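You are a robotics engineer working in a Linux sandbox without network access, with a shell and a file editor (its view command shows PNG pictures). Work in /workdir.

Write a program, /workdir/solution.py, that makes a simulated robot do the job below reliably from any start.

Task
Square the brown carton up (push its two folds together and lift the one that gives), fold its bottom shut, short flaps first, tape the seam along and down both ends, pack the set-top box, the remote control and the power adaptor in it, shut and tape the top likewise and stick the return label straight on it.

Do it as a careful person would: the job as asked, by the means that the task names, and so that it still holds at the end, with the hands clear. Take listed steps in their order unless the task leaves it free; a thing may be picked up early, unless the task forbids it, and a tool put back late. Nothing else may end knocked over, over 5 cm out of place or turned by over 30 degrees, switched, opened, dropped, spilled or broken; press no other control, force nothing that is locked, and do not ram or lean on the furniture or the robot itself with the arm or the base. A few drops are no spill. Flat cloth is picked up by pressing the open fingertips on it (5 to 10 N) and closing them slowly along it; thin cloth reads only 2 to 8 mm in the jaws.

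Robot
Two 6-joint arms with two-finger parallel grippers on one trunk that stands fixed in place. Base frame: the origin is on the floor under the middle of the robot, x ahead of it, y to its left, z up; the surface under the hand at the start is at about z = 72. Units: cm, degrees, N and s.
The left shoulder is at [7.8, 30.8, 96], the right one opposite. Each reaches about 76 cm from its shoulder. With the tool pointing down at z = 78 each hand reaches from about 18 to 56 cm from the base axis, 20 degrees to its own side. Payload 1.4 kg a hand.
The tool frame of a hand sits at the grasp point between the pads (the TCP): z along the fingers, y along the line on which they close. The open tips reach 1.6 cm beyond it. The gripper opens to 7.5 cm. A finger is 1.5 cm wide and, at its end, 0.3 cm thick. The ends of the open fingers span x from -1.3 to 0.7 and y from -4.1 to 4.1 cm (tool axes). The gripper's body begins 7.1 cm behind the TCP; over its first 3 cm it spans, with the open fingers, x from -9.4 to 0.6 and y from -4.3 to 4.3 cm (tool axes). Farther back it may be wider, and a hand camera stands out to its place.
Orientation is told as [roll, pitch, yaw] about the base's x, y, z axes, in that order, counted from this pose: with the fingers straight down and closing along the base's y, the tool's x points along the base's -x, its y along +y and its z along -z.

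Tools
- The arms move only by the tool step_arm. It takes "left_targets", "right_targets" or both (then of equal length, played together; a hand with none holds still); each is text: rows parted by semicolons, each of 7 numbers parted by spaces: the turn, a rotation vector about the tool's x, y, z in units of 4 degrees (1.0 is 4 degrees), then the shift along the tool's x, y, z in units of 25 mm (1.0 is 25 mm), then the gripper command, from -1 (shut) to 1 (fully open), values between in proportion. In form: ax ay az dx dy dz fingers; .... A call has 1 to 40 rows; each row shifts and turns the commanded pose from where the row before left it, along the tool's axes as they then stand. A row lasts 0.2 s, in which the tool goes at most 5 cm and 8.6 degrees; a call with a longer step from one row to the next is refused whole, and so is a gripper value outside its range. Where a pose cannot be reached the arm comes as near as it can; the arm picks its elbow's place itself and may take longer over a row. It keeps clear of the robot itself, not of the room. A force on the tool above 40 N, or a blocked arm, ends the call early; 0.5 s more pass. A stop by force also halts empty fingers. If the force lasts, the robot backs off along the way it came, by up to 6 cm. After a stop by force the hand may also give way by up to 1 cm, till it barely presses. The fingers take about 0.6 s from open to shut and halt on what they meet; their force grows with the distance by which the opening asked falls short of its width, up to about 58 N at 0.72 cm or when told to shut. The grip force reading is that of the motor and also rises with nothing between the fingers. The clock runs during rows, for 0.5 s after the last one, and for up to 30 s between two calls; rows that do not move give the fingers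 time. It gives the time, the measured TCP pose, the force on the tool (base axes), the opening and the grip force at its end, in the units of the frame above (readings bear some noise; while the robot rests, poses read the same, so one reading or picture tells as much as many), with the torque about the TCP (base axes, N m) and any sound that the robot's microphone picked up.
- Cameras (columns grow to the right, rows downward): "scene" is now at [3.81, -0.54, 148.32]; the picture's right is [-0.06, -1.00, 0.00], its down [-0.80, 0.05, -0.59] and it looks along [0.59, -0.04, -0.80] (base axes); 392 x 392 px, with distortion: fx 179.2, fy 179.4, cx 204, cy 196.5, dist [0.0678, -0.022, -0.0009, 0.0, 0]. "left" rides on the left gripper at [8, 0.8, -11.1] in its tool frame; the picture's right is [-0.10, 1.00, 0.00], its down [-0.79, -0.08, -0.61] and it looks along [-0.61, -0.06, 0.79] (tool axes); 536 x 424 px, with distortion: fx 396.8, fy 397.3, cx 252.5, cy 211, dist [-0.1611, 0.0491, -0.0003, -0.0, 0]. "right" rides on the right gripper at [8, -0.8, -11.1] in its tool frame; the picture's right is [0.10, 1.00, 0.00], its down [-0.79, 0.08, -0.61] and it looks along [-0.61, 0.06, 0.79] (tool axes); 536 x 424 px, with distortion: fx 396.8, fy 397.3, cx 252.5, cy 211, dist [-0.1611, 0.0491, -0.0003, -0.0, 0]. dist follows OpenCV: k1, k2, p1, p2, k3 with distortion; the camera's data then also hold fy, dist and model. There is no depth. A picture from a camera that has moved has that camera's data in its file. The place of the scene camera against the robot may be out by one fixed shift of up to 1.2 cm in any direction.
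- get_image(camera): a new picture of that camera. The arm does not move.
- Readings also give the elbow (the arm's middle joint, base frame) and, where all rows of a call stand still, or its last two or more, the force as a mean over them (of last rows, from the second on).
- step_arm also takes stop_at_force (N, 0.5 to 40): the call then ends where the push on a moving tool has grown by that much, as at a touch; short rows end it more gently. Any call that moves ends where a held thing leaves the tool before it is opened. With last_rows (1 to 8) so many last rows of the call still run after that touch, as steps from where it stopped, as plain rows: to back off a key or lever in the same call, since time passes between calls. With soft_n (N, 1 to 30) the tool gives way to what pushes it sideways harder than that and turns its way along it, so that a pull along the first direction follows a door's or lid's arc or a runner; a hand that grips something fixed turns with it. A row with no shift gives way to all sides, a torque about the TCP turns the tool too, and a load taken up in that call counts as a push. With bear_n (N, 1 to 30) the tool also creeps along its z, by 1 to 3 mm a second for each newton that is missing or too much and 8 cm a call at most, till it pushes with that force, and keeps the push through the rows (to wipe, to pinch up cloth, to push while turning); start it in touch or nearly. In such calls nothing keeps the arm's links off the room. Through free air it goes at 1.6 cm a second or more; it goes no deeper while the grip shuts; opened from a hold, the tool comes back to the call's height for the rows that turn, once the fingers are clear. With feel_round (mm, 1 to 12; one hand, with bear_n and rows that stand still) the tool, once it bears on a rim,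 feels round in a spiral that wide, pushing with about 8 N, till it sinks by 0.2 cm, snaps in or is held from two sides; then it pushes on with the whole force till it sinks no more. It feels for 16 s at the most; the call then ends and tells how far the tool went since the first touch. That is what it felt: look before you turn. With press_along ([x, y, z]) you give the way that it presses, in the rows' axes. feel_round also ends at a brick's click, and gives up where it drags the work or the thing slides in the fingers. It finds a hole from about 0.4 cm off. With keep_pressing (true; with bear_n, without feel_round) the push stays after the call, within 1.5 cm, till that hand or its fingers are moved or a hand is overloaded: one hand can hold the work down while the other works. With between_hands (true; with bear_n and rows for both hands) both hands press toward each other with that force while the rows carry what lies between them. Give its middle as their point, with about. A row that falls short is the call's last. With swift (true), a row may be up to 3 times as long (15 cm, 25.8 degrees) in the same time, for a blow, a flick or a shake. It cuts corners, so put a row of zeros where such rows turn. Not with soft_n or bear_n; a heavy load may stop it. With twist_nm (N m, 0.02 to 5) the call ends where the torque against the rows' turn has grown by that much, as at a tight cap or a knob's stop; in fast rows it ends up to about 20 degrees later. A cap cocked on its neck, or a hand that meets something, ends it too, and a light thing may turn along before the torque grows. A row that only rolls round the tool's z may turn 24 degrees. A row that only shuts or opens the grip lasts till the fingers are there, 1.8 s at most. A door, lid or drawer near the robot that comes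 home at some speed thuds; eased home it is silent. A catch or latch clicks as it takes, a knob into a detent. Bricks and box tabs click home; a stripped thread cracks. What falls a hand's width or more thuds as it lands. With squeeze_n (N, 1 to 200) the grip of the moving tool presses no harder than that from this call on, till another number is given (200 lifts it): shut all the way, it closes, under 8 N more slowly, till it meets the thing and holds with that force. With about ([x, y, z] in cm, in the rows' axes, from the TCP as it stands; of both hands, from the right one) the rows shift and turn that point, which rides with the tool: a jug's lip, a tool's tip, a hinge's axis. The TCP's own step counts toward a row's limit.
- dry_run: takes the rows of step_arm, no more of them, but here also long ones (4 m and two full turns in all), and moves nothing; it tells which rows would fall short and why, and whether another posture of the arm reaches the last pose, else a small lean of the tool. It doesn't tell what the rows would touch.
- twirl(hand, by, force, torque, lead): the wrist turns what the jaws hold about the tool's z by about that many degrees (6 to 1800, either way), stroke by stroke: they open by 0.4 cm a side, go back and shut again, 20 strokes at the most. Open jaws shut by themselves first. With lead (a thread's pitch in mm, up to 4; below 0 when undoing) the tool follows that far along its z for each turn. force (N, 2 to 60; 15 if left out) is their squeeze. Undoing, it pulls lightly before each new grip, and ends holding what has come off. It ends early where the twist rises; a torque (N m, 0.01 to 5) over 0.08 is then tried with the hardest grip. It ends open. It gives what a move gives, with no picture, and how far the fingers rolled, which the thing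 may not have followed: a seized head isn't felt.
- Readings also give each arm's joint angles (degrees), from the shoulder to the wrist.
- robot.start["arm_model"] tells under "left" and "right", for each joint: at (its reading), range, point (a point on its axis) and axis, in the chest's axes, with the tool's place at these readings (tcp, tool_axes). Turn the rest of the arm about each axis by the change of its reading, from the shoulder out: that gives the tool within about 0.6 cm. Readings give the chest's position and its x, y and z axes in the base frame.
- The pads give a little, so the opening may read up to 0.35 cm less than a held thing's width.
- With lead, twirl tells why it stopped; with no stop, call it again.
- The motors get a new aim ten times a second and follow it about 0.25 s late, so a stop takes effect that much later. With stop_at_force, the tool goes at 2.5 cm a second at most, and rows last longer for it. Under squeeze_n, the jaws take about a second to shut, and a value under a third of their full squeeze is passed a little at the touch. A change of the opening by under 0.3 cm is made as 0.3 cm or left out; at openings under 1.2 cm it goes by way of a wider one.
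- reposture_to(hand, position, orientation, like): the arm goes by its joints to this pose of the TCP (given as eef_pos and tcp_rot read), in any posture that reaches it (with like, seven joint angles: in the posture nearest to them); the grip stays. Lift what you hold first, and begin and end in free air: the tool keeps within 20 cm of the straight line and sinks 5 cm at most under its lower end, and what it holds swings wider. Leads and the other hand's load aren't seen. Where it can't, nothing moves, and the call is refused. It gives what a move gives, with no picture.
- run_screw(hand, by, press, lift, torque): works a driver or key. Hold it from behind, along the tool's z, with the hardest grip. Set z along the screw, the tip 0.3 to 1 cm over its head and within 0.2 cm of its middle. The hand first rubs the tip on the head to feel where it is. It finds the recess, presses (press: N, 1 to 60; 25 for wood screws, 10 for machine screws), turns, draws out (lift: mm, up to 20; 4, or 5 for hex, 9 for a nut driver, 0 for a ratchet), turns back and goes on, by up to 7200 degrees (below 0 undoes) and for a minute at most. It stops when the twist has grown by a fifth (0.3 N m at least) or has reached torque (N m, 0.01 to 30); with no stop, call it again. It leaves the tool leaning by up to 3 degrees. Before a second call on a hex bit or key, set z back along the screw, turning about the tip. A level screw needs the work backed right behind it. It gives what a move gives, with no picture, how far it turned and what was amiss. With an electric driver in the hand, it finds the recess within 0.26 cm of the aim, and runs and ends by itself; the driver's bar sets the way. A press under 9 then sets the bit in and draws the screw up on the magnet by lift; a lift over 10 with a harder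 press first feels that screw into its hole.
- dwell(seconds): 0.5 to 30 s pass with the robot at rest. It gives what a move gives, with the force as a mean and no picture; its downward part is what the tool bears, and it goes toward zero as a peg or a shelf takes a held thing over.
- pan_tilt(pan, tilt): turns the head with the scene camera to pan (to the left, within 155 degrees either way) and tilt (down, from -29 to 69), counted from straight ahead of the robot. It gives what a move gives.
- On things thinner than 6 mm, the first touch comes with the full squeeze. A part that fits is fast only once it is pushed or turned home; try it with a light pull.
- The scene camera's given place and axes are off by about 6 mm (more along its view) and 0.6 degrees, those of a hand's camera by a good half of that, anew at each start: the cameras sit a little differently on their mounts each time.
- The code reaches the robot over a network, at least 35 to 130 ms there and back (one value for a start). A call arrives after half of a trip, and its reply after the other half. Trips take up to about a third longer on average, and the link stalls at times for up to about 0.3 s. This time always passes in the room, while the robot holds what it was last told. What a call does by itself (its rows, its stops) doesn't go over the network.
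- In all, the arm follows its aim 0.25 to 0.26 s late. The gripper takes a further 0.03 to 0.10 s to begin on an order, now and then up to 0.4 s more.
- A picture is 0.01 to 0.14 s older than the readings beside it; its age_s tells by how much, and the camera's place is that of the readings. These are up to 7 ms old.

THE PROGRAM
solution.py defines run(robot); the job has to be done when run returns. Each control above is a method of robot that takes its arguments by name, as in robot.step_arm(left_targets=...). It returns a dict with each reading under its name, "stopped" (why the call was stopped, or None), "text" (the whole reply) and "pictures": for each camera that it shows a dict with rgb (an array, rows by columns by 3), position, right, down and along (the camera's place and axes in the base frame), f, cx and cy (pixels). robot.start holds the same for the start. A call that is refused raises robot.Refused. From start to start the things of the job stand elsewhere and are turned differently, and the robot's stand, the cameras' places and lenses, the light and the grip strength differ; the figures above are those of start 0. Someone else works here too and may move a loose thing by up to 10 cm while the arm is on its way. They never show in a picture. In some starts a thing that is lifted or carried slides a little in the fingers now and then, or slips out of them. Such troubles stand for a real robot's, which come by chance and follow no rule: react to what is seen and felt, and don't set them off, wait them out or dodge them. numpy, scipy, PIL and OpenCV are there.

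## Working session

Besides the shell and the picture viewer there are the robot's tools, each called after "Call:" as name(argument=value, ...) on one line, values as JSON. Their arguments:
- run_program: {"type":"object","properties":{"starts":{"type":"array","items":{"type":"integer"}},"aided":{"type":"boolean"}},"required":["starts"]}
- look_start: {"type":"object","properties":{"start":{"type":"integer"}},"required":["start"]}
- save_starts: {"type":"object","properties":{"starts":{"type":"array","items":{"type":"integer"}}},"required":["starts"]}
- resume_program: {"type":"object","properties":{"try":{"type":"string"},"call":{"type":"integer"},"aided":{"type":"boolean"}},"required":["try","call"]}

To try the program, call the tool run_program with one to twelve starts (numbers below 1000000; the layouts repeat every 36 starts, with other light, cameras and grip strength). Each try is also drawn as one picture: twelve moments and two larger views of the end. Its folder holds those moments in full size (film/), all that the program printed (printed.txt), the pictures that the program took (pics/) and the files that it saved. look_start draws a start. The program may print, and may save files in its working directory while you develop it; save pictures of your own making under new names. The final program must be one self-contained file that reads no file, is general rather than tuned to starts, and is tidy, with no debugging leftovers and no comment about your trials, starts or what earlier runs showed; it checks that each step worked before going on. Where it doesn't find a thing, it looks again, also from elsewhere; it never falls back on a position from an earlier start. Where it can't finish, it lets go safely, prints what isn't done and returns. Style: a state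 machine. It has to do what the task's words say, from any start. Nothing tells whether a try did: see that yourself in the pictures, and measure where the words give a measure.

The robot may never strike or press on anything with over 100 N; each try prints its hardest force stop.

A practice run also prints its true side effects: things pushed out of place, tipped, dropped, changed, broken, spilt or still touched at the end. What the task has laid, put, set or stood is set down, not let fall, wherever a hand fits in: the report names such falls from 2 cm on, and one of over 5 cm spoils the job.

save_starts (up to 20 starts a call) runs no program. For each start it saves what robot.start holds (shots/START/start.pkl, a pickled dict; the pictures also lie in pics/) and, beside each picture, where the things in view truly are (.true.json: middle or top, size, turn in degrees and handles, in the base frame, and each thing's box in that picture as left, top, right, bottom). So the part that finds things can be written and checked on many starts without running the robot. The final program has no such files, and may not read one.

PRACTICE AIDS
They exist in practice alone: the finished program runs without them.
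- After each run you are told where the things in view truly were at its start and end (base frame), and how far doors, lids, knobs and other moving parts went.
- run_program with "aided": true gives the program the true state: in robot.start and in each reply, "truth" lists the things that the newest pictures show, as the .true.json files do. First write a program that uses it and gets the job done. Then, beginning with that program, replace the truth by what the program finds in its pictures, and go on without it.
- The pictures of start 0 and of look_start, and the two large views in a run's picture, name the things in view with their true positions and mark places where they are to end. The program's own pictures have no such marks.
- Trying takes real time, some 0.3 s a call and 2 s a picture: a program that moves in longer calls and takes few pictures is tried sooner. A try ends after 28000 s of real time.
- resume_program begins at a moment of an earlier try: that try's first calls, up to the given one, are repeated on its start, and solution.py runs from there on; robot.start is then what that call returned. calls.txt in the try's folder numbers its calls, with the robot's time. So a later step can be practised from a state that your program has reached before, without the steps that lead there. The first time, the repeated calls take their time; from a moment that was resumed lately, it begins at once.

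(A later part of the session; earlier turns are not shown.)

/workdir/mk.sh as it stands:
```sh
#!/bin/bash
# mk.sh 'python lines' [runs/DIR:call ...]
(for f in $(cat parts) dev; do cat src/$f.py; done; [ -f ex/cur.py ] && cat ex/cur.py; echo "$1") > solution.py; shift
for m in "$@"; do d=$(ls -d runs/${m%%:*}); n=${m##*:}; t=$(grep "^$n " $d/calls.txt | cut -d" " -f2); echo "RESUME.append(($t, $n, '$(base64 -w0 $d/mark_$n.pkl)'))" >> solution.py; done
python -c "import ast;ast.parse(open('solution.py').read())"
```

```bash
cd /workdir && cat src/bench.py src/ways.py
```

```text
# ---------------------------------------------------------------- knowing where things are

class Moved(Trouble):
    """A thing is no longer where it was when the move was planned."""


class Bench:
    """What is known of the table and the things on it, and the ways to look at them and get to them."""

    def __init__(self, robot):
        self.arms = Arms(robot)
        self.eyes = Eyes(self.arms)
        self.table, self.carton, self.gun, self.feeder = None, FlatCarton(), Gun(), Feeder()
        self.items, self.held, self.reserved = [SetTopBox(), Remote(), Adaptor()], {}, []
        self.label, self.gun_home = None, None

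    def things(self):
        """The things that stand on the table."""
        held = [thing for thing, _ in self.held.values()]
        return [thing for thing in (self.carton, self.gun, self.feeder, *self.items) if thing.floor == TABLE and thing not in held]

    def others(self, *but):
        return [self.table.leaflet] + [block for thing in self.things() if thing.known and thing not in but for block in thing.blocks()]

    def obstacles(self, *but):
        if self.table is None:
            return [Block.between((0, -200, 0), (200, 200, TABLE + 10))]
        beside = Block.between((self.table.front + 5, -200, 0), (200, self.table.right - 8, TABLE + 14))
        return [TABLE_TOP, beside, *self.others(*but)]

    def rest(self, *hands):
        self.arms.travel({hand: rest_aim(hand) for hand in hands or SIDE}, self.obstacles())

    def views(self, *hands):
        return [self.eyes.view(camera) for camera in ("scene", *hands)]

    def cleared(self, view, thing):
        """A view without the other things that could hide a thing or be taken for it."""
        known = [other for other in self.things() if other.known and other is not thing]
        if isinstance(thing, Card):
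            known = [other for other in known if other is self.gun or norm(other.at - view.at) < norm(thing.at - view.at)]
        blocks = [block for other in known if other is not self.carton for block in other.blocks()] + [self.table.leaflet] * (thing.name != "carton")
        view = view.without([block.balls(50) for block in blocks], 0.2)
        if isinstance(thing, Item):
            view.open &= self.table.inside(view.spots(TABLE)) > 0.3
        if self.carton in known and isinstance(self.carton, Carton) and thing.floor == TABLE:
            look = self.carton.look(view)
            view.open &= ~(look.cover(self.carton.faces()) & (cv2.morphologyEx(look.likeness, cv2.MORPH_CLOSE, np.ones((7, 7))) > 0.3))
        return view

    def best_fit(self, guesses, views, within):
        """Of some guesses at a thing, the one that fits the views best within some distance of its place; and how well."""
        spots, found = plan_spots(TABLE), []
        for guess in guesses:
            allowed = (self.table.inside(spots) > -1) & (np.linalg.norm(spots - level(guess.at, TABLE), axis=-1) < within)
            looks = [guess.look(view) for view in views]
            above = [look for look in looks[1:] if look.view.at[2] > guess.height + 14 and look.agreement(guess.faces())[0] > 0.3]
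            starts = [guess] * guess.known + [searched(guess, look, allowed) for look in looks[:1] + above]
            for k, start in enumerate(starts):
                if all(start.way_from(before) > 2 for before in starts[:k]):
                    thing = fitted(start, looks)
                    seen, filled = np.array([look.agreement(thing.faces()) for look in looks]).T
                    found.append((sum(look.score(thing.faces()) for look in looks), seen @ filled / max(seen.sum(), 0.5), thing))
        return max(found, key=lambda entry: entry[0])[:0:-1]

    def spot(self, thing, views, guesses=None, within=14.0):
        """Brings what is known of a thing up to date, if the views show it."""
        views = [self.cleared(view, thing) for view in views]
        found, quality = self.best_fit(guesses or [thing], views, within if thing.known else 200)
        if quality >= 0.5:
            thing.__class__, thing.__dict__ = type(found), dict(vars(found), known=True)
        return quality >= 0.5

    def locate(self, thing, views, guesses=None):
        """Finds a thing in the views, or else anywhere on the table with the arms out of the way, or else from close by."""
        if self.spot(thing, views, guesses, 200 if isinstance(thing, Item) else 14):
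            return
        self.rest()
        views = self.views()
        if self.spot(thing, views, guesses, 200):
            return
        for hand in SIDE:
            if hand not in self.held:
                target = level(thing.at, TABLE) if thing.known else vec(self.table.front + 25, self.table.left - 44 + 24 * SIDE[hand], TABLE)
                for aim in self.eyes.lookouts(hand, target, self.obstacles(), 2, (30, 48), (25, 80)):
                    self.arms.travel({hand: aim}, self.obstacles())
                    if self.spot(thing, [self.eyes.view(hand)], guesses, 200):
                        return
                self.rest(hand)
        raise Trouble(f"the {thing.name} is not to be seen")

    def follow(self, things, views):
        """Finds again those of some things that are seen to have left their place; tells whether there were any."""
        moved = False
        for thing in things:
            if thing is not self.carton and thing.shows:
                shares = [thing.look(self.cleared(view, thing)).agreement(thing.faces()) for view in views]
                if max((filled for seen, filled in shares if seen > 0.6), default=1) < 0.5:
                    before = thing.but()
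                    moved |= self.spot(thing, views) and thing.way_from(before) > 2
        return moved

    def look_round(self, guesses=None):
        """Finds the carton, and any other thing that has left its place."""
        views = self.views()
        self.locate(self.carton, views, guesses)
        self.follow(self.things(), views)
        return views[0]

    def come_to(self, thing, aims, touched=()):
        """Brings the hands to their aims near a thing and looks once more at it."""
        self.arms.travel(aims, self.obstacles(*touched))
        self.look_closely(thing, *aims)

    def check_unmoved(self, thing):
        seen = thing.but()
        if self.spot(seen, self.views()) and seen.way_from(thing) > 2:
            vars(thing).update(vars(seen))
            raise Moved(f"the {thing.name} has been moved")

    def look_closely(self, thing, *hands):
        before = thing.but()
        self.arms.settle(*hands)
        views = self.views(*hands)
        if not self.spot(thing, views):
            raise Trouble(f"the {thing.name} is not to be seen")
        if thing.way_from(before) > 3:
            raise Moved(f"the {thing.name} has been moved")
        tips = [level(self.arms.now(hand).tip) for hand in hands]
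        if self.follow([other for other in self.things() if other is not thing and cdist([other.at], tips).min() < 22], views):
            raise Moved("a thing near the hands has been moved")


# ---------------------------------------------------------------- the ways of the hands round the carton

class Grasp:
    """A hand's hold on a thing: the TCP's place and the tool's frame, both in the thing's own frame."""

    def __init__(self, hand, point, R):
        self.hand, self.point, self.R = hand, point, R

    def aim(self, thing, gap):
        return Aim(level(thing.at, thing.floor) + thing.R @ self.point, thing.R @ self.R, gap)

    def hover(self, thing, gap):
        return self.aim(thing, gap).but(7 * Z)

    def load(self, thing):
        aim = self.aim(thing, 0)
        return Load(placed(thing.balls(), -aim.R.T @ aim.p, aim.R.T), thing.weight, self.R.T @ (thing.middle - self.point))


def dragging_aim(thing, point, R, up=0.0, push=0.0):
    """A fingertip on the top of a thing, at a point of the thing's own frame."""
    return tip_at(level(thing.at, thing.height + 0.7 * abs(R[2, 0]) + up) + thing.R @ point, R, push=-push * Z)


def squaring_aim(hand, flat, pitch, angle, push=0.0, down=0.0):
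    """A fingertip's edge on one fold of the flat carton, level with its crease, as the fold that gives rises by an angle."""
    along, (cos, sin, _) = heading(flat.yaw), heading(angle)
    tip, chord = flat.at + (TABLE + 0.2) * Z - 18.8 * along, unit((22 + 15 * cos) * along + 15 * sin * Z)
    if hand == "left":
        lean, force = 33, push * level(chord) - (0.15 * push + 1.5) * (push > 0) * Z
    else:
        lean, force = -28, -push * chord - down * Z
        tip = tip + (22.6 + 15 * cos) * along + (0.38 + 15 * sin) * Z
    return tip_at(tip, turn(Z, flat.yaw + 90) @ turn(X, -lean) @ turn(Y, -pitch) @ DOWN, push=force)


def leaning_wall(flat):
    """The end wall of a flat carton that is bent past square."""
    return Block((-24.7, 0, TABLE + 4.2), (15, 25, 0.5), turn(Y, 34)).placed(flat.at, flat.R)


class Stage:
    """The carton on its way to a goal, which may lie a tumble ahead: its yaw, its bulk and where it is held.

    For a tumble it is held by its centre of mass, where it follows the turn of the hands. It comes down on an
    edge while moving forward, so that the table tips it the rest of the way."""

    TIPPING, SLIDING = ((0, 0.5, 0), (0, 1.0, -1.2), (0, 1.5, -0.6)), (-1.5, 1.0, -1.5, 0.8)
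    TURNS, RUN_UPS = (75, 66, 66), (8, 5, 4)
    TUMBLE = ((0, 0, 0), (0.2, 0.6, 0.25), (0.45, 0.9, 0.5), (0.75, 0.9, 0.75), (1, 0.7, 1), (1, 0, 0.5), (1, -0.3, 0))

    def __init__(self, carton, goal, k):
        bulk, point = carton.bulk()[0], self.SLIDING[carton.tumbles] * Z
        step, self.turn, tilt, lift, back = carton.towards(goal, k / 6), 0.0, 0.0, 0.0, 0.0
        if goal.tumbles > carton.tumbles:
            share, lift, back = self.TUMBLE[k] * vec(1, 1, self.RUN_UPS[carton.tumbles])
            step, self.turn, point = carton.towards(goal, share), share * self.TURNS[carton.tumbles], self.TIPPING[carton.tumbles]
            tilt = np.interp(k, (4, 5, 6), (self.turn, 0.65 * self.turn + 31.5, 90))
        R, middle = step.R @ turn(X, tilt), bulk.centre - carton.height * Z
        centre = level(step.at - back * step.away, TABLE + np.abs(R[2]) @ bulk.size / 2 - R[2] @ middle + lift)
        self.yaw, self.bulk, self.point = step.yaw, Block(middle, bulk.size).placed(centre, R), centre + R @ point


def stages(carton, goal):
    return [Stage(carton, goal, k) for k in range(len(Stage.TUMBLE))]


def clamp_aim(hand, R, stage, off=0.0, push=0.0):
    """The end of a finger's back on an end wall. R is told in the carton's frame."""
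    out = SIDE[hand] * heading(stage.yaw)
    R = turn(Z, stage.yaw) @ turn(X, stage.turn) @ R
    return tip_at(stage.point + (Carton.LENGTH / 2 + 0.15 + off) * out, R, push=-push * out)


def flap_aim(carton, k, R, angle, off=0.0, push=0.0):
    """A fingertip on the outer face of a flap, near its free edge."""
    hinge, out, length = carton.hinge(k)
    cos, sin, _ = heading(angle)
    normal = cos * out + sin * Z
    thickness = 0.25 + 0.8 * abs(R[:, 0] @ normal) + 0.3 * abs(R[:, 1] @ normal)
    reach = length - np.interp(angle, (15, 40, 90, 120), (1.7, 1.2, 1.7, 1.4))
    point = hinge + reach * (cos * Z - sin * out) + (off + thickness) * normal
    return tip_at(point - 1.3 * (k < 2) * carton.away, R, push=-push * normal)


SHORT_FLAPS, LONG_FLAPS = {"left": 1, "right": 0}, {"left": 3, "right": 2}
SHORT_FOLD = ((6, 3), (14, 5), (24, 6), (36, 6), (50, 6), (70, 6), (90, 6), (110, 6), (128, 6), (140, 6), (148, 6))
LONG_FOLD = ((6, 4), (14, 7), (24, 8), (36, 8), (50, 8), (65, 8), (80, 8), (90, 9))


def flap_block(carton, k, angle, inward):
    """A flap, made thicker on its inner or its outer side."""
    hinge, out, length = carton.hinge(k)
    cos, sin, _ = heading(angle)
    R = np.column_stack([cos * out + sin * Z, np.cross(Z, out), cos * Z - sin * out])
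    return Block(hinge + R @ (-1 if inward else 0.7, 0, length / 2), (2, carton.WIDTH if k < 2 else carton.LENGTH, length), R)


TAIL = 0.3
TAPE_UP = ((-15, TAIL, -10, 0, 0), (-12.6, TAIL, -10, 1, 0), (-12.4, TAIL, -10, 4.5, 0), (-12.4, 4.8, -10, 4, 0), (-12, 6.4, -10, 1, 0))
TAPE_ON = ((-11, 6.7, -8, 0, 0), (-10.3, 6.3, -8, 0, 2), (-10, 6.3, -8, 0, 5), (1, 6.3, 0, 0, 6))
TAPE_DOWN = ((7, 6.3, 10, 0, 6), (10.8, 6.3, 22, 0, 5), (11.4, 6.4, 28, 0, 0), (13.2, 6, 38, 0, 0), (13.4, 3.3, 46, 0, 0),
             (12.4, 3.3, 47, -3, 0), (12.4, 3, 47, -4.5, 1))
TAPE_OFF = ((13.5, 0.5, 32, 0, 0), (15.5, 1, 34, 0, 0), (15.5, 9, 30, 0, 0))


def roller_aim(carton, along, up, lean, forward=0.0, down=0.0):
    """The hand that has the gun's roller at a point from the carton's middle, the handle leant along the seam."""
    cos, sin, _ = heading(lean)
    gun = np.column_stack([-cos * Z - sin * carton.along, sin * Z - cos * carton.along, -carton.away])
    grip, R = gun @ (Gun.HANDLE - Gun.ROLLER), gun @ Gun.TAPING
    return Aim(carton.centre + along * carton.along + up * Z + grip, R, 0.0, forward * carton.along - down * Z, -R.T @ grip)


def straddle_aim(carton, R, up, push=0.0):
    """Open fingers on both long flaps, by the end of the seam."""
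    return tip_at(carton.rim + 8.5 * carton.along + up * Z, R, np.interp(up, (0.7, 3.7), (4.5, 5.5)), -push * Z)


def steady_aim(carton, R, up, push=0.0):
    """A fingertip on the far flap, out of the gun's way."""
    return tip_at(carton.rim + 6 * carton.along + 5.8 * carton.away + (0.4 + up) * Z, R, push=-push * Z)


def pinch_frame(side, slant, pitch):
    """One finger above a label and one below, in the label's frame."""
    return turn(Y, pitch) @ turn(Z, slant) @ axes(X, side * Y)


def peeling_aim(feeder, R, back, gap=0.0):
    way = unit(R[:, 2] * (1, 0, 1))
    return tip_at(feeder.point(Label.PINCH - 0.6 * abs(R[0, 0]) * X - back * way), feeder.R @ R, gap)


def label_place(carton, across):
    """Where the label goes: lengthwise on the middle of a long flap."""
    return Label(carton.at + across * carton.away, carton.yaw + 180).but(floor=carton.rim[2], height=carton.rim[2], known=True)


def laying_aim(label, R, up, gap=0.0, back=0.0):
    """The fingers that hold the label's one end so high over its place, while its other end stays put."""
    free = 5 - Label.PINCH[0]
    return tip_at(label.point((5 - math.sqrt(free ** 2 - min(up, 4.2) ** 2) - back) * X + up * Z), label.R @ R, gap)


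def dab_aim(label, R, along, across=0.0, up=0.0, push=0.0):
    return tip_at(label.point(vec(along, across, up + 0.7 * abs(R[2, 0]))), R, push=-push * Z)


def dabs(label, R, rows, columns):
    """The aims of a fingertip that presses on each spot of a grid in turn."""
    return [dab_aim(label, R, along, across, up, push) for along in rows for across in columns
            for up, push in ((1.2, 0), (0, 0), (0, 6), (0, 6), (0, 0), (1.2, 0))]


def packed(item, carton, along, across, floor, flip):
    return item.but(at=carton.at + along * carton.along + across * carton.away, yaw=carton.yaw + flip, floor=floor)


def packing_way(grasp, place, carton, lean, gap=0.0):
    """The hand's way down the middle of the open carton and then aside to an item's place, leant off the far flap."""
    last = grasp.aim(place, gap)
    last = tip_at(last.tip + math.sin(math.radians(lean)) * place.width / 2 * Z, turn(carton.along, -lean) @ last.R, gap)
    across = (place.at - carton.at) @ carton.away
    top = carton.rim[2] + carton.LONG_FLAP + 1.5 - place.floor
    middle = -(across - 0.2 * lean) * carton.away
    return [last.but(middle + top * Z), last.but(middle + 6 * Z), last.but(4 * Z), last]


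def carton_walls(carton):
    """The four walls of the upright carton, each with its open flap."""
    blocks = []
    for k in range(4):
        hinge, out, length = carton.hinge(k)
        size = (0.3, carton.WIDTH if k < 2 else carton.LENGTH, length + carton.DEPTH)
        blocks.append(Block(hinge + (length - carton.DEPTH) / 2 * Z + 0.9 * (k > 1) * out, size, turn(Z, bearing(out))))
    return blocks
```

```bash
cd /workdir && cat src/plans.py src/moves.py; cat t_dry.py
```

```text
# ---------------------------------------------------------------- choosing places and postures

class Planner(Bench):
    """Chooses places for the things and postures for the hands; each plan ends with the room that it leaves."""

    def frames(self, options, trials, blocks, enough=1.2):
        """For each hand the first tool frame with enough room, else the best.

        trials(hand, R) lists the aims of a move, each with the blocks that the fingertips touch then."""
        chosen, stands, least = {}, itertools.repeat(None), np.inf
        for hand, frames in options.items():
            chosen[hand], spare = best_of(frames, lambda R: (room(hand, aim, blocks, touched, other=other)
                                                             for (aim, touched), other in zip(trials(hand, R), stands)), enough)
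            stands, least = [arm_balls(hand, aim) for aim, _ in trials(hand, chosen[hand])], min(least, spare)
        return chosen, least

    def space(self, thing, place):
        """How far a thing would stay from the others at a place."""
        return clearance(place.balls(), [STAND, *self.reserved, *self.others(thing)])

    def places(self, thing, xs, ys, yaws, cost, gap, real=None):
        """The free ones of some places for a thing, the cheapest first."""
        places = sorted((thing.but(at=vec(x, y, 0), yaw=yaw) for x in xs for y in ys for yaw in yaws), key=cost)
        return (place for place in places if self.table.inside(place.at) > place.footing and self.space(real or thing, place) >= gap)

    def plan_squaring(self, flat):
        """The pitches of the hands that square a flat carton up."""
        blocks, along = self.obstacles(self.carton)[1:], heading(flat.yaw)

        def spares(hand, pitch):
            stops = ((2, 1.3, 0), (2, 0, 0), (2, 1.3, 5), *([(2, 13.5, 6)] if hand == "left" else [(70, 0, 0), (100, 0, 0), (146, 0, 0)]))
            for angle, off, up in stops:
                aim = squaring_aim(hand, flat, pitch, angle).but(up * Z - SIDE[hand] * off * along)
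                yield min(room(hand, aim, blocks), hand_balls(aim, 3)[:, 2].min() - TABLE + 0.5, margin(hand, aim) / 10 - 0.5)

        found = {hand: best_of((10, 20, 30, 0), lambda pitch: spares(hand, pitch), 2.0) for hand in SIDE}
        return {hand: pitch for hand, (pitch, _) in found.items()}, min(clearance(leaning_wall(flat).balls(), blocks), *(s for _, s in found.values()))

    def plan_drag(self, thing, goal, points):
        """points tells where each hand presses on the thing."""
        def trials(hand, R):
            for share, up in ((0, 0), (1, 0), (0.5, 0), (0, 5), (1, 5)):
                yield dragging_aim(thing.towards(goal, share), points[hand], R, up), [Block.between((0, -200, 0), (200, 200, thing.height))]

        options = {hand: postures(hand, thing.at, range(8, 76, 8), (0, 45, -45)) for hand in points}
        return self.frames(options, trials, self.obstacles(thing)[1:])

    def plan_clamp(self, carton, goal):
        """The frames of the hands that lead the carton to a goal."""
        way = stages(carton, goal)

        def trials(hand, R):
            for k, off, up in [(k, 0.3, 0) for k in (-1, 0, 2, 4)] + [(k, 3, up) for k in (0, -1) for up in (0, 2)]:
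                slab = Block(level(way[k].point, TABLE + 12.5), (Carton.LENGTH, 40, 25), turn(Z, way[k].yaw))
                yield clamp_aim(hand, R, way[k], off).but(up * Z), [slab]

        def options(hand):
            pitches = (60, 55, 65, 50, 70, 45) if goal.tumbles > carton.tumbles else (10, 0, 20, 30, 40, -10, -20, 50, 60, 70)
            for pitch, lean in itertools.product(pitches, (40, 46, 35, 31)):
                yield turn(X, -pitch) @ axes(leaning(SIDE[hand] * X, lean), Y)

        frames, spare = self.frames({hand: options(hand) for hand in SIDE}, trials, self.obstacles(self.carton))
        return frames, min(spare, *(clearance(stage.bulk.balls(4), [STAND, *self.others(self.carton)]) + 0.5 for stage in way[2:]))

    def plan_folding(self, carton, flaps):
        """flaps tells which hand folds which flap."""
        def trials(hand, R):
            k = flaps[hand]
            hinge, out, _ = carton.hinge(k)
            wall = Block(hinge - 6.2 * Z - out, (2, carton.WIDTH if k < 2 else carton.LENGTH, 10), turn(Z, bearing(out)))
            standing = [flap_block(carton, j, -8, False) for j in (2, 3) if k < 2]
            for angle in (140 if k < 2 else 92, 0, 45, 80):
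                yield flap_aim(carton, k, R, angle), [flap_block(carton, k, angle, True), wall, *standing]
            yield flap_aim(carton, k, R, 0, 2.5).but(3 * Z), [flap_block(carton, k, 0, True), *standing]

        def frames(hand, k):
            hinge, out, _ = carton.hinge(k)
            if k < 2:
                return [axes(leaning(out, lean, -carton.away, pitch), -carton.away) for pitch in (19, 15, 24, 29) for lean in (9, 5, 14)]
            return [R for R in postures(hand, hinge, range(20, 70, 7), (0, 30, -30, 60, -60, 90, -90)) if -0.85 < R[:, 2] @ out / -R[2, 2] < -0.3]

        return self.frames({hand: frames(hand, k) for hand, k in flaps.items()}, trials, self.obstacles(self.carton), 0.7 if flaps is SHORT_FLAPS else 1.2)

    def plan_taping(self, carton):
        """The left hand's frames while it straddles the seam and while it steadies the carton."""
        blocks, body = self.obstacles(self.carton, self.gun), [carton.body()]
        gun = Grasp("right", *next(self.gun.holds())).load(self.gun).balls
        way = [roller_aim(carton, *row) for row in TAPE_UP + TAPE_ON + TAPE_DOWN + TAPE_OFF]
        gun_room = min(min(room("right", aim, blocks, held=gun), room("right", aim, body)) for aim in way)
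        stands, half = [arm_balls("right", aim, gun) for aim in way], len(TAPE_UP + TAPE_ON) - 1
        along = carton.along
        options = [axes(leaning(along, pitch, carton.away, side), along) for side in (0, 8, -8) for pitch in (42, 50, 58)]
        straddle, first = best_of(options, lambda R: (room("left", straddle_aim(carton, R, up), blocks, body, other=stands[k])
                                                      for up, k in ((0.5, half), (7, 0), (4, half))), 1.0)
        steady, second = best_of(postures("left", carton.rim, range(36, 76, 8), (0, 30, -30, 60, -60, 90, -90)),
                                 lambda R: (room("left", steady_aim(carton, R, 0.3), blocks, body, other=stand)
                                            for stand in stands[:half - 1:-2]), 1.2)
        return straddle, steady, min(gun_room, first, second)

    def plan_labelling(self, carton):
        """The left hand's frames for peeling and for laying, the label's place across the carton, the right hand's frame."""
        blocks, body = self.obstacles(self.carton), [carton.body()]
        round_feeder = self.obstacles(self.carton, self.feeder) + body

        def left_room(option):
            slant, peeling, side, laying, across = option
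            for back, gap in ((9.5, 0), (0, 2.5), (5, 2.5)):
                yield room("left", peeling_aim(self.feeder, pinch_frame(side, slant, peeling), back, gap), round_feeder)
            for up, back in ((0.6, 0), (7, 0), (3, 5)):
                yield room("left", laying_aim(label_place(carton, across), pinch_frame(side, slant, laying), up, 0, back), blocks, body)

        options = itertools.product((0, -20, -40), (15, 22, 8, 30), (1, -1), (28, 34), (-3.7, 3.7))
        (slant, peeling, side, laying, across), first = best_of(options, left_room, 0.8)
        label, laying = label_place(carton, across), pinch_frame(side, slant, laying)
        left = arm_balls("left", laying_aim(label, laying, 1))
        pressing, second = best_of(postures("right", carton.rim, range(8, 50, 8), (0, 45, -45) if first > 0 else (0,)),
                                   lambda R: (room("right", dab_aim(label, R, along, 0, up), blocks, body, other=other)
                                              for along, up, other in ((0.5, 0, left), (-4.5, 0, None), (4.5, 0, left), (6, 6, left))), 1.0)
        return pinch_frame(side, slant, peeling), laying, across, pressing, min(first, second)

    def home_room(self, carton):
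        """The room for laying the gun back where it was, beside the carton."""
        blocks, home = self.obstacles(self.carton, self.gun)[1:] + carton.blocks(), self.gun_home
        return min(clearance(home.balls(), carton.blocks()) - 1.5,
                   max(room("right", Grasp("right", *hold).aim(home, 5), blocks) for hold in home.holds()))

    def grasp_room(self, grasp, thing, place):
        """The room for a hand that takes a thing at a place, or leaves it there."""
        blocks, gap = self.obstacles(thing)[1:], min(WIDEST, thing.width + 3)
        spare = room(grasp.hand, grasp.aim(place, gap), blocks, [TABLE_TOP] * (thing is self.gun))
        return spare if spare < 0 else min(spare, room(grasp.hand, grasp.hover(place, gap), blocks))

    def plan_relay(self, thing, wanted, ideal):
        """A grasp that reaches a thing, and a place from which one of the wanted grasps can then take it."""
        firsts = [grasp for grasp in (Grasp(hand, *hold) for hold in thing.holds() for hand in SIDE) if self.grasp_room(grasp, thing, thing) > 0.3]
        for gap, spare in ((4, 1.2), (2, 0.6), (1, 0.3)) * bool(firsts):
            for place in self.places(thing, np.arange(26, 70, 3), np.arange(-72, 12, 2), range(-180, 180, 15),
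                                     lambda place: norm((place.at - ideal) * (0.5, 1, 0)) + abs(wrap(place.yaw - thing.yaw)) / 8, gap):
                if any(self.grasp_room(grasp, thing, place) > spare for grasp in wanted):
                    for grasp in firsts:
                        if self.grasp_room(grasp, thing, place) > spare / 2:
                            return grasp, place
        return None

    def plan_packing(self, item, grasp, carton):
        """The item's place in the carton and the hand's lean there. The adaptor goes on top of the set-top box."""
        floor = TABLE + 0.7 + SetTopBox.size[2] * isinstance(item, Adaptor)
        across, lean = (3.9, 9) if isinstance(item, Remote) else (-2.6, 0)
        under = self.items[0] if isinstance(item, Adaptor) and self.items[0].floor > TABLE else None
        middle = 0 if under is None else (under.at - carton.at) @ carton.along
        shifts = (0, 1, -1) if isinstance(item, Adaptor) else (0, 1, -1, 2, -2)
        places = [packed(item, carton, middle + along, across, floor, flip) for along in shifts for flip in (0, 180)]
        blocks = self.obstacles(self.carton, item)[1:] + carton_walls(carton)
        place, spare = best_of(places, lambda place: (room(grasp.hand, aim, blocks) for aim in packing_way(grasp, place, carton, lean)[::-1]), 0.9)
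        return place, lean, spare

    def packing_grasps(self, item, carton):
        """The grasps with which an item can be lowered into the carton."""
        grasps = [Grasp(hand, point, R) for point, R in item.holds() for hand in SIDE if R[2, 2] < -0.95]
        spares = [self.plan_packing(item, grasp, carton)[2] for grasp in grasps]
        return [grasp for grasp, spare in zip(grasps, spares) if spare > min(0.3, max(spares) - 0.3)], max(spares)

    def plan_station(self, carton, yaws, spare):
        """A place near the middle of the work area where a step has room and to which the carton can be led."""
        def cost(place):
            return norm(place.at - (45, -15, 0)) + abs(place.yaw - yaws[0]) / 3

        def spares(place):
            yield spare(place)
            yield self.plan_clamp(self.carton, place)[1]

        places = itertools.islice(self.places(carton, np.arange(39, 56, 2), np.arange(-35, -6, 2), yaws, cost, 1.5, self.carton), 250)
        return best_of(places, spares, 0.7)


# ---------------------------------------------------------------- handling things

class Handler(Planner):
    """The moves that the steps are made of."""

    def go(self, ways, **options):
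        if not self.arms.move(ways, **options):
            raise Trouble("an arm was stopped")

    def through(self, stops, **options):
        """Moves through a list of stops, each with an aim for the same hands."""
        self.go({hand: [stop[hand] for stop in stops] for hand in stops[0]}, **options)

    def holding(self, hand):
        return hand in self.held and abs(self.arms.opening(hand) - self.held[hand][0].width) < 0.8

    def pick(self, thing, grasp):
        arms, hand, gap = self.arms, grasp.hand, min(WIDEST, thing.width + 3)
        self.rest(OTHER[hand])
        self.come_to(thing, {hand: grasp.hover(thing, gap)})
        self.go({hand: grasp.aim(thing, gap).but(3.5 * Z)}, speed=2)
        self.look_closely(thing, hand)
        self.go({hand: grasp.aim(thing, gap).but(3.2 * Z)})
        self.go({hand: grasp.aim(thing, gap)}, speed=1)
        arms.settle(hand, tries=1)
        arms.grip(hand, 0)
        self.held[hand] = (thing, grasp)
        if not self.holding(hand):
            raise Trouble(f"the {thing.name} was missed")
        arms.load[hand] = grasp.load(thing)
        self.go({hand: grasp.hover(thing, 0)}, speed=1.5)
        self.check_hold(hand)

    def check_hold(self, hand):
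        if not self.holding(hand):
            raise Trouble(f"the {self.held[hand][0].name} has slipped out")

    def release(self, hand, place, gap):
        """Opens the hand on a thing that has come to stand at a place."""
        thing, _ = self.held.pop(hand)
        vars(thing).update(vars(place))
        self.arms.load[hand] = Load()
        self.arms.grip(hand, gap)

    def put(self, hand, place):
        arms, (thing, grasp) = self.arms, self.held[hand]
        arms.travel({hand: grasp.hover(place, 0)}, self.obstacles())
        self.check_hold(hand)
        self.go({hand: grasp.aim(place, 0).but(2 * Z)}, speed=2)
        arms.settle(hand)
        self.go({hand: grasp.aim(place, 0).but(-0.3 * Z)}, speed=0.6)
        self.release(hand, place, min(WIDEST, thing.width + 3))
        self.go({hand: grasp.hover(place, None)}, speed=2)

    def direct_grasp(self, thing, wanted):
        grasp, spare = best_of(wanted, lambda grasp: [self.grasp_room(grasp, thing, thing)], 1.0)
        return grasp if spare > 0.15 else None

    def relay(self, thing, wanted, ideal):
        """Sets a thing where one of the wanted grasps can take it, or draws it nearer if no hand can pinch it."""
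        plan = self.plan_relay(thing, wanted, ideal)
        if plan is not None:
            self.pick(thing, plan[0])
            self.put(plan[0].hand, plan[1])
        elif isinstance(thing, Item):
            self.draw_near(thing)
        else:
            raise Trouble(f"the {thing.name} is out of reach")

    def take(self, thing, wanted, ideal):
        """Takes a thing with one of the wanted grasps, after moving it to where that can be done; tells the hand."""
        for _ in range(4):
            grasp = self.direct_grasp(thing, wanted)
            if grasp is not None:
                self.pick(thing, grasp)
                return grasp.hand
            self.relay(thing, wanted, ideal)
        raise Trouble(f"the {thing.name} cannot be taken")

    def drag(self, thing, goal, points, push):
        """Slides a thing over the table under the fingertips."""
        frames, spare = self.plan_drag(thing, goal, points)
        if spare < -0.3:
            raise Trouble(f"the {thing.name} is out of reach")

        def stop(share, up=0.0, push=0.0):
            return {hand: dragging_aim(thing.towards(goal, share), points[hand], frames[hand], up, push) for hand in points}

        self.come_to(thing, stop(0, 5))
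        self.through([stop(0, 1), stop(0, 0, push)], speed=1, hold=1)
        self.through([stop(share, 0, push) for share in np.linspace(0.2, 1, 5)], speed=1, hold=2)
        self.through([stop(1), stop(1, 5)], speed=1.5)
        vars(thing).update(at=goal.at, yaw=goal.yaw)

    def draw_near(self, item):
        """Drags an item to the nearest place where a hand can pinch it."""
        grasps = [Grasp(hand, point, R) for point, R in item.holds() for hand in SIDE if abs(R[2, 1]) < 0.05]

        def spares(option):
            place, hand = option
            yield 0.5 + min(self.space(item, item.towards(place, share)) + 2 * (share < 0.3) for share in np.linspace(0.1, 1, 10))
            yield max(self.grasp_room(grasp, item, place) for grasp in grasps)
            yield self.plan_drag(item, place, {hand: 0 * X})[1]

        places = self.places(item, np.arange(26, 66, 3), np.arange(-60, 28, 3), [item.yaw], lambda place: norm(place.at - item.at), 2)
        (place, hand), _ = best_of(((place, hand) for place in places if norm(place.at - item.at) > 3 for hand in SIDE), spares, 1.0)
        self.rest(OTHER[hand])
        self.drag(item, place, {hand: 0.5 * item.R.T @ unit(item.at - place.at)}, 4)
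        self.locate(item, self.views(hand))

    def lead(self, goal):
        """Holds the carton between the fingertips by its end walls and leads it to a goal."""
        arms, carton = self.arms, self.carton
        frames, spare = self.plan_clamp(carton, goal)
        if spare < -0.8:
            raise Trouble("the carton is out of reach")

        def stop(stage, off=0.0, push=0.0, up=0.0):
            return {hand: clamp_aim(hand, frames[hand], stage, off, push).but(up * Z) for hand in SIDE}

        self.come_to(carton, stop(Stage(carton, goal, 0), 3.2, up=2))
        way, push = stages(carton, goal), 6 if carton.taped else 4
        self.go(stop(way[0], 2), speed=2)
        arms.settle(*SIDE)
        self.through([stop(way[0]), stop(way[0], push=push)], speed=0.7, hold=2)
        if abs(norm(arms.now("left").tip - arms.now("right").tip) - Carton.LENGTH) > 1.6:
            raise Trouble("the carton is not between the fingers")
        self.through([stop(stage, push=push) for stage in way[1:]], speed=1.5, spin=4, hold=2)
        self.through([stop(way[-1]), stop(way[-1], 2.5), stop(way[-1], 3.2, up=2)], speed=1.5)
        vars(carton).update(at=goal.at, yaw=goal.yaw)
        self.rest()

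    def make_ready(self, yaws, spare):
        """Slides the carton to a place where the next step has room, unless it stands at one."""
        now = spare(self.carton)
        if now < 0.4:
            goal, then = self.plan_station(self.carton, yaws, spare)
            if then > now + 0.2:
                self.lead(goal)
                self.look_round()

    def fold(self, flaps, way, rests):
        """Bends two flaps in from outside and holds them till the creases have set."""
        carton = self.carton
        frames, spare = self.plan_folding(carton, flaps)
        if spare < -1:
            raise Trouble("the flaps are out of reach")

        def stop(angle, off=0.0, push=0.0, up=0.0):
            return {hand: flap_aim(carton, k, frames[hand], angle, off, push and push + extra[hand]).but(up * Z) for hand, k in flaps.items()}

        extra = dict.fromkeys(SIDE, 0.0)
        self.come_to(carton, stop(0, 2.5, up=3))
        self.go(stop(0, 1.8), speed=2)
        self.arms.settle(*SIDE)
        self.go(stop(0), speed=1)
        for angle, push in way:
            self.go(stop(angle, push=push), speed=1)
            extra = {hand: float(np.clip(extra[hand] + 2.5 * self.arms.lag(hand), 0, 5)) for hand in SIDE}
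        self.arms.dwell(20)
        reached = all(self.arms.lag(hand) < 1.5 for hand in SIDE)
        self.through([stop(angle - 4) for angle, _ in way[:5:-1]] + [stop(75, up=4), stop(0, 2.5, up=3)], speed=1.5)
        if not reached:
            raise Trouble("a flap has not gone down")
        carton.flaps = carton.flaps.copy()
        carton.flaps[list(flaps.values())] = rests
        self.rest()

    def let_go(self):
        """Backs both hands off, sets down what they hold and brings them to rest."""
        arms = self.arms
        for hand in SIDE:
            arms.resync(hand)
            if hand in self.held and not self.holding(hand):
                del self.held[hand]
                arms.load[hand] = Load()
                arms.grip(hand, WIDEST)
            aim = arms.aim[hand]
            ways = [aim.but(7 * unit(Z - share * aim.R[:, 2])) for share in (1, 0, 5)] + [aim.but(3 * Z), aim]
            arms.move({hand: best_of(ways, lambda way: [room(hand, way, self.obstacles())], 1.0)[0]}, speed=1.5)
        for hand in list(self.held):
            self.put(hand, self.held[hand][0])
        self.rest()
from fake import *
def _cmd(s,h,a): s.last_q[h]=solve_arm(h,a.p,a.R)[0]; return a.p,a.R
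Arms.command=_cmd
class Dry(Job):
    def views(s,*h): return []
    def look_round(s,guesses=None):
        if guesses and isinstance(guesses[-1],Carton) and not s.carton.taped: guesses=[g for g in guesses if g.tumbles==s.tt]
        s.spot(s.carton,[],guesses)
    tt=0
    def spot(s,thing,views,guesses=None,within=0):
        if guesses: g=guesses[0]; thing.__class__,thing.__dict__=type(g),dict(vars(g),known=True)
        return True
    def holding(s,h): return h in s.held
    def go(s,ways,**o):
        s.arms.heard='snap rip'
        for h,w in ways.items():
            for a in (w if isinstance(w,list) else [w]):
                if margin(h,a)<0: s.o+=' !%s%.0f'%(h[0],margin(h,a))
        super().go(ways,**o)
    def pick(s,t,g): s.o+=' %s%.0f/%.1f'%(g.hand[0].upper(),math.degrees(math.acos(-g.R[2,2])),s.grasp_room(g,t,t)); super().pick(t,g)
    def put(s,h,p): s.o+='>%.0f,%.0f'%tuple(p.at[:2])*isinstance(p,Item); super().put(h,p)
    def drag(s,t,g,*a): s.o+=' drag%.0f'%t.way_from(g); super().drag(t,g,*a)
    def lead(s,g): s.o+=" %s%.0f,%.0f,%.0f/%.1f"%("st"[g.tumbles-s.carton.tumbles],*g.at[:2],g.yaw,s.plan_clamp(s.carton,g)[1]); super().lead(g); s.tt=g.tumbles
    def check_unmoved(s,t): pass
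    def peel(s): r=super().peel(); s.o+=' L%.1f'%s.plan_labelling(s.carton)[-1]; return r
    def fold(s,f,*a): s.o+=' f%.1f'%s.plan_folding(s.carton,f)[1]; super().fold(f,*a)
    def tape(s): s.o+=' T%.1f'%s.plan_taping(s.carton)[2]; return super().tape()
    def release(s,h,p,g):
        if p.floor>TABLE: s.o+=' P%.1f'%s.plan_packing(*s.held[h],s.carton)[2]
        super().release(h,p,g)
Carton.top_in=lambda c,v: 'taped' if sys._getframe(1).f_code.co_name=='tape' else ('taped','plain','open')[b.tt-1]
_tr=Arms.travel
def travel(s,goals,blocks):
    try: _tr(s,goals,blocks)
    except Trouble:
        b.dbg=(goals,blocks); raise
Arms.travel=travel
def dry(k):
    global b
    b=world(k,Dry); b.o=''; t0=time.time()
    if k==8: b.gun.at[1]=-57
    b.gun_home,b.taping=None,[Grasp("right",*next(b.gun.holds()))]; b.parking=vec(b.table.front+22,b.table.right,0); b.rest()
    st=b.stow_gun
    try:
        for n in range(45):
            if st: st=st(); b.o+=' |'
    except Trouble as e: b.o+=' TROUBLE %s %s'%(st.__name__,e)
    print(k,b.o.replace(' |','|'),'%.0fs %.0fs'%(time.time()-t0,b.arms.robot.t),flush=True)

    return b
if __name__=='__main__':
    for k in map(int,sys.argv[1:]): dry(k)
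```

```bash
cd /workdir && ./mk.sh "MOST_TROUBLES=2" && cat src/things.py
```

```text
# ---------------------------------------------------------------- the things of the job

def sheet(x0, x1, half_width, z0, z1):
    return [(x0, -half_width, z0), (x1, -half_width, z1), (x1, half_width, z1), (x0, half_width, z0)]


def neutral(view):
    """Grey, black and white, as against the green table and the brown card."""
    shade = 1 - ramp(view.light, 0.15, 0.55)
    pinkness, warmth = view.pinkness + 0.06 * shade, view.warmth - 0.14 * shade
    return ramp(pinkness, 0.03, 0.075) * ramp(-warmth, -0.11, -0.06) * ramp(view.warmth, -0.22, -0.15)


def white_look(view, point):
    """Printed white near a point, lit or in shadow: neutral and about as bright as the brightest thing close by."""
    def square(size):
        return np.ones((2 * round(0.5 * size * view.focal[0] / norm(point - view.at)) + 1,) * 2)

    light = cv2.morphologyEx(view.light, cv2.MORPH_CLOSE, square(0.8))
    likeness = neutral(view) * ramp(light / (cv2.dilate(light, square(2.5)) + 0.01), 0.6, 0.8) * ramp(light, 0.55, 0.8)
    return Look(view, likeness, np.log(light + 0.1) + 3 * view.pinkness)


class Thing:
    """A thing on the table: where it stands, its outline and bulk in its own frame, and how it looks."""

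    name, yaws, spread = "", range(0, 180, 6), (2.0, 2.0, 8.0)
    height, floor, footing, shows = TABLE, TABLE, 6.0, True

    def __init__(self, at=(50, -15, 0), yaw=0.0):
        self.at, self.yaw, self.known = level(at), yaw, False

    @property
    def R(self):
        return turn(Z, self.yaw)

    def but(self, **changes):
        other = copy.copy(self)
        vars(other).update(changes)
        return other

    def shifted(self, numbers):
        """A copy, changed by the numbers of a fit."""
        return self.but(at=self.at + level(numbers), yaw=self.yaw + numbers[2])

    def outline(self):
        return np.concatenate([block.faces() for block in self.bulk()])

    def faces(self):
        return self.at + self.outline() @ self.R.T

    def blocks(self):
        return [block.placed(self.at, self.R) for block in self.bulk()]

    def balls(self, step=3.0):
        return np.concatenate([block.balls(step) for block in self.blocks()])

    def towards(self, other, share):
        return self.but(at=self.at + share * (other.at - self.at), yaw=self.yaw + share * (other.yaw - self.yaw))

    def way_from(self, other):
        """How far its corners lie from those of another placing."""
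        return float(np.linalg.norm(self.faces() - other.faces(), axis=-1).max())


class Card(Thing):
    name = "carton"

    def look(self, view):
        return Look(view, ramp(view.warmth, 0.12, 0.19) * ramp(view.redness, 0.075, 0.115), view.warm)


class FlatCarton(Card):
    """Its x runs from the fold that stays down to the fold that gives."""

    yaws, height, footing = range(-170, 10, 3), 73.3, 12.0

    def outline(self):
        return np.array([sheet(-18.5, -3.5, 11.9, 72.75, 73.27), sheet(-3.5, 18.5, 12.4, 73.3, 73.3),
                         sheet(-18.5, 3.5, 12.4, 72.35, 72.35), sheet(3.5, 18.5, 11.9, 72.35, 72.85)])

    def bulk(self):
        return [Block.between((-18.5, -12.4, TABLE), (18.5, 12.4, 73.3))]


class Carton(Card):
    """The squared carton. Its x runs along the seams; each tumble takes it a quarter turn away from the robot.

    The flaps of the end that is up, or comes up next, are told in the order -x, +x, near, far: 0 is open, 90 shut."""

    LENGTH, WIDTH, DEPTH, SHORT_FLAP, LONG_FLAP = 22.1, 15.6, 9.6, 7.1, 7.6
    MIDDLES = (79.8, 84.45, 79.8, 77.15)
    OUTWARD = (-X, X, Y, -Y)

    def __init__(self, at, yaw):
        super().__init__(at, yaw)
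        self.tumbles, self.skew, self.flaps, self.spread = 0, 0.0, np.zeros(4), (2.0, 2.0, 6.0, 12.0)

    yaws = property(lambda self: self.yaw + np.arange(-40, 41, 5.0))
    height = property(lambda self: self.MIDDLES[self.tumbles])
    footing = property(lambda self: (7.0, 10.0, 14.0, 9.5)[self.tumbles])
    centre = property(lambda self: level(self.at, self.height))
    rim = property(lambda self: self.centre + self.DEPTH / 2 * Z)
    taped = property(lambda self: self.tumbles > 1 or self.flaps.min() == 90)
    along = property(lambda self: heading(self.yaw))
    away = property(lambda self: heading(self.yaw - 90))

    def shifted(self, numbers):
        other = super().shifted(numbers)
        if len(numbers) > 3 and not self.taped:
            other.skew = self.skew + numbers[3]
        return other

    def tumbled(self):
        return self.but(tumbles=self.tumbles + 1, skew=0.0 if self.taped else self.skew, flaps=np.zeros(4))

    def outline(self):
        half, faces = vec(self.LENGTH, self.WIDTH, self.DEPTH) / 2, []
        for k, out in enumerate(self.OUTWARD):
            edge, side = half * out, half * np.cross(Z, out)
            faces.append([edge - side - half * Z, edge + side - half * Z, edge + side + half * Z, edge - side + half * Z])
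            for up, angle in ((Z, self.flaps[k]), (-Z, 0 if self.tumbles < 2 else 90)):
                cos, sin, _ = heading(angle)
                hinge, flap = edge + half * up + 0.2 * sin * up, (self.SHORT_FLAP if k < 2 else self.LONG_FLAP) * (cos * up - sin * out)
                faces.append([hinge - side, hinge + side, hinge + side + flap, hinge - side + flap])
        (cos, sin, _), lying = heading(self.skew), 1 - self.tumbles % 2
        faces = np.array(faces) @ np.array([X, (-sin, cos, 0), Z]) @ turn(X, -90 * lying).T
        return faces + (self.height - lying * half[1] * (1 - cos)) * Z

    def bulk(self):
        corners = self.outline().reshape(-1, 3)
        return [Block.between(corners.min(0), corners.max(0))]

    def top_in(self, view):
        """What a view shows on top of the carton: an "open" mouth, a "taped" seam or "plain" card."""
        block = self.blocks()[0]
        pixels = view.project(block.centre + np.array([[(x, y, block.size[2] / 2) for x in range(-8, 9, 2)]
                                                       for y in (-1, 0, 1, -5, -4, 4, 5)]) @ block.R.T)
        warmth = sample(view.warmth, pixels)
        if np.percentile(sample(view.light, pixels), 20) < 0.25:
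            return "open"
        return "taped" if np.median(warmth[:3]) - np.median(warmth[3:]) > 0.17 else "plain"

    def body(self):
        """The upright carton without its flaps."""
        return Block(self.centre, (self.LENGTH, self.WIDTH, self.DEPTH), self.R)

    def hinge(self, k):
        """The middle of a flap's hinge, the way out over its wall, and the flap's length."""
        out = self.R @ self.OUTWARD[k]
        return self.rim + out * (self.LENGTH if k < 2 else self.WIDTH) / 2, out, self.SHORT_FLAP if k < 2 else self.LONG_FLAP


class Item(Thing):
    """One of the things to pack: a box, known by its top face."""

    size, jut, weight, middle = vec(0, 0, 0), 0.0, 1.0, Z

    @property
    def height(self):
        return self.floor + self.size[2]

    def outline(self):
        length, width = self.size[:2] / 2
        return np.array([sheet(-length, length, width, self.height, self.height)])

    def bulk(self):
        return [Block((self.floor + self.size[2] / 2) * Z, self.size + 2 * self.jut * X)]

    def look(self, view):
        return Look(view, neutral(view), view.pinkness)

    @property
    def width(self):
        return self.size[1]

    def holds(self):
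        """The TCP's places and the tool's frames, in the thing's own frame, at which it can be pinched."""
        for side, lean, flip in itertools.product((0, 8, -8), (0, 12, -12, 25, -25, 40, -40, 55, -55), (1, -1)):
            R = axes(leaning(X, lean, Y, side), flip * X)
            depth = min(2.0, self.size[2] - 0.45 - abs(R[2, 0]) - 3 * abs(R[2, 1]))
            if depth > 0.8:
                yield (self.size[2] - depth) * Z + (0.8 * R[0, 2]) * X - R @ TIP, R


class SetTopBox(Item):
    name, size, weight = "set-top box", vec(11, 5.6, 2.8), 1.5

    def look(self, view):
        return Look(view, neutral(view) * ramp(-view.light, -1.05, -0.8), view.pinkness - 0.2 * view.light)


class Remote(Item):
    name, size, weight = "remote control", vec(13.5, 3.8, 2), 0.8


class Adaptor(Item):
    """Its prongs jut out of one end."""

    name, size, jut, weight = "power adaptor", vec(6.2, 4.2, 3), 1.7, 0.8

    def look(self, view):
        return white_look(view, level(self.at, self.height))


class Gun(Thing):
    """The tape gun on its side; its x runs from the handle to the roller."""

    name, yaws, height, spread = "tape gun", range(-90, 90, 4), 75.5, (2.0, 2.0, 5.0)
    BALLS = np.array([*[(a, -1.7, 0, 1.8) for a in range(-14, -1, 2)], (9, -2.5, 0, 3.2), (13.5, -4.5, 0, 2.7),
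                      *[(*(vec(4.1, 1.1, z) + 4.2 * heading(a)), 1.1) for a in range(0, 360, 30) for z in (-1.8, 1.8)]])
    MIDDLE, ROLLER, HANDLE = 74.9, vec(14.15, -5.1, 0), vec(-5, -1.7, -0.3)
    TAPING = axes(leaning(-X, 15), X)
    width, weight, middle = 2.2, 5.0, vec(1.5, 0.1, 2.9)

    def holds(self):
        """The hold for taping, then those for carrying."""
        for R in (self.TAPING, *(axes(leaning(-X, lean), -X) for lean in (20, 30, 38))):
            yield self.HANDLE + (self.MIDDLE - TABLE) * Z, R

    def balls(self, step=None):
        return placed(self.BALLS, level(self.at, self.MIDDLE), self.R)

    def outline(self):
        hub = [np.array(sheet(-3.4, 3.4, 1.4, 77.4, 77.4)) @ turn(Z, a).T + (4.1, 1.1, 0) for a in range(0, 180, 45)]
        return np.r_[Block((-7.8, -1.85, self.MIDDLE), (12.8, 2.1, 2.6)).faces(), hub]

    def bulk(self):
        return [Block((-8.3, -1.7, self.MIDDLE), (14, 2.6, 3)), Block((4.1, 1.1, self.MIDDLE), (10.4, 10.4, 5.8)),
                Block((11.5, -3.2, self.MIDDLE), (8, 6.5, 5.8))]

    def look(self, view):
        return Look(view, ramp(-view.warmth, 0.15, 0.3), -view.warm)


class Label(Thing):
    """Its x runs from the end that is pinched, and may be raised, to the other one."""

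    name, spread, raised, pressed = "label", (2.0, 2.0, 8.0), 0.0, False
    yaws = property(lambda self: self.yaw + np.arange(-30, 31, 5.0))
    PINCH = -3.3 * X

    def outline(self):
        return np.array([sheet(-5 + 0.2 * self.raised, -1.7, 3, self.height + self.raised, self.height),
                         sheet(-1.7, 5, 3, self.height, self.height)])

    def point(self, spot):
        return level(self.at, self.height) + self.R @ spot

    def look(self, view):
        return white_look(view, level(self.at, self.height))


class Feeder(Label):
    """The feeder is known by the label that lies on it."""

    name, yaws, height, spread = "label feeder", range(-90, 90, 4), 79.5, (2.0, 2.0, 5.0)

    def outline(self):
        return np.array([sheet(-5, 5, 3, self.height, self.height)])

    def bulk(self):
        return [Block.between((-2.9, -6, TABLE), (9.2, 6, self.height))]


class Table:
    """The edges of the table and the leaflet that stands at its back."""

    def __init__(self, view):
        spots = plan_spots(TABLE)
        green = view.open & (np.abs(view.pinkness) < 0.05) & (np.abs(view.warmth) < 0.05) & (view.light > 0.55)
        top = spots[patches(plan(view, green, TABLE), 100)]
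        self.front, self.right = np.percentile(top[:, :2], 0.1, axis=0)
        self.back, self.left = np.percentile(top[:, :2], 99.9, axis=0)
        paper = plan(view, neutral(view) * (view.light > 0.6) * view.open, TABLE)
        paper = spots[patches(paper * (self.inside(spots) > 0.5) * (spots[..., 0] > self.front + 38), 150)]
        foot = paper[paper[:, 0] < paper[:, 0].min() + 8]
        self.leaflet = Block.between((foot[:, 0].min() - 0.5, foot[:, 1].min() - 1, TABLE), (120, foot[:, 1].max() + 1, 104))

    def inside(self, points):
        """How far points lie within the edges."""
        x, y = points[..., 0], points[..., 1]
        return np.min([x - self.front, self.back - x, self.left - y, y - self.right], 0)


def patches(image, area):
    """The patches of a plan that cover at least so many square centimetres."""
    mask = cv2.morphologyEx((image > 0.5).astype(np.uint8), cv2.MORPH_OPEN, np.ones((4, 4)))
    _, labels, stats, _ = cv2.connectedComponentsWithStats(mask)
    found = (labels > 0) & (stats[labels, cv2.CC_STAT_AREA] * PLAN_STEP ** 2 >= area)
    if not found.any():
        raise Trouble("the table is not in sight")
    return found


def fitted(thing, looks, reaches=(2.5, 1.5, 1.0, 0.7, 0.5)):
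    """The thing, set onto its edges in the looks."""
    def model(numbers):
        faces = thing.shifted(numbers).faces()
        return [look.view.local(faces) for look in looks]

    return thing.shifted(fit_edges(looks, model, thing.spread, reaches, 0.15)[0])


def searched(thing, look, allowed):
    """The thing at the place on the table where it fits a look best."""
    for _ in range(2):
        turned = {yaw: (thing.at, thing.shifted((0, 0, yaw - thing.yaw)).faces()) for yaw in thing.yaws}
        at, yaw = search_plan(look, turned, thing.height, allowed)
        thing = thing.shifted((*(at - thing.at)[:2], yaw - thing.yaw))
    return thing
```

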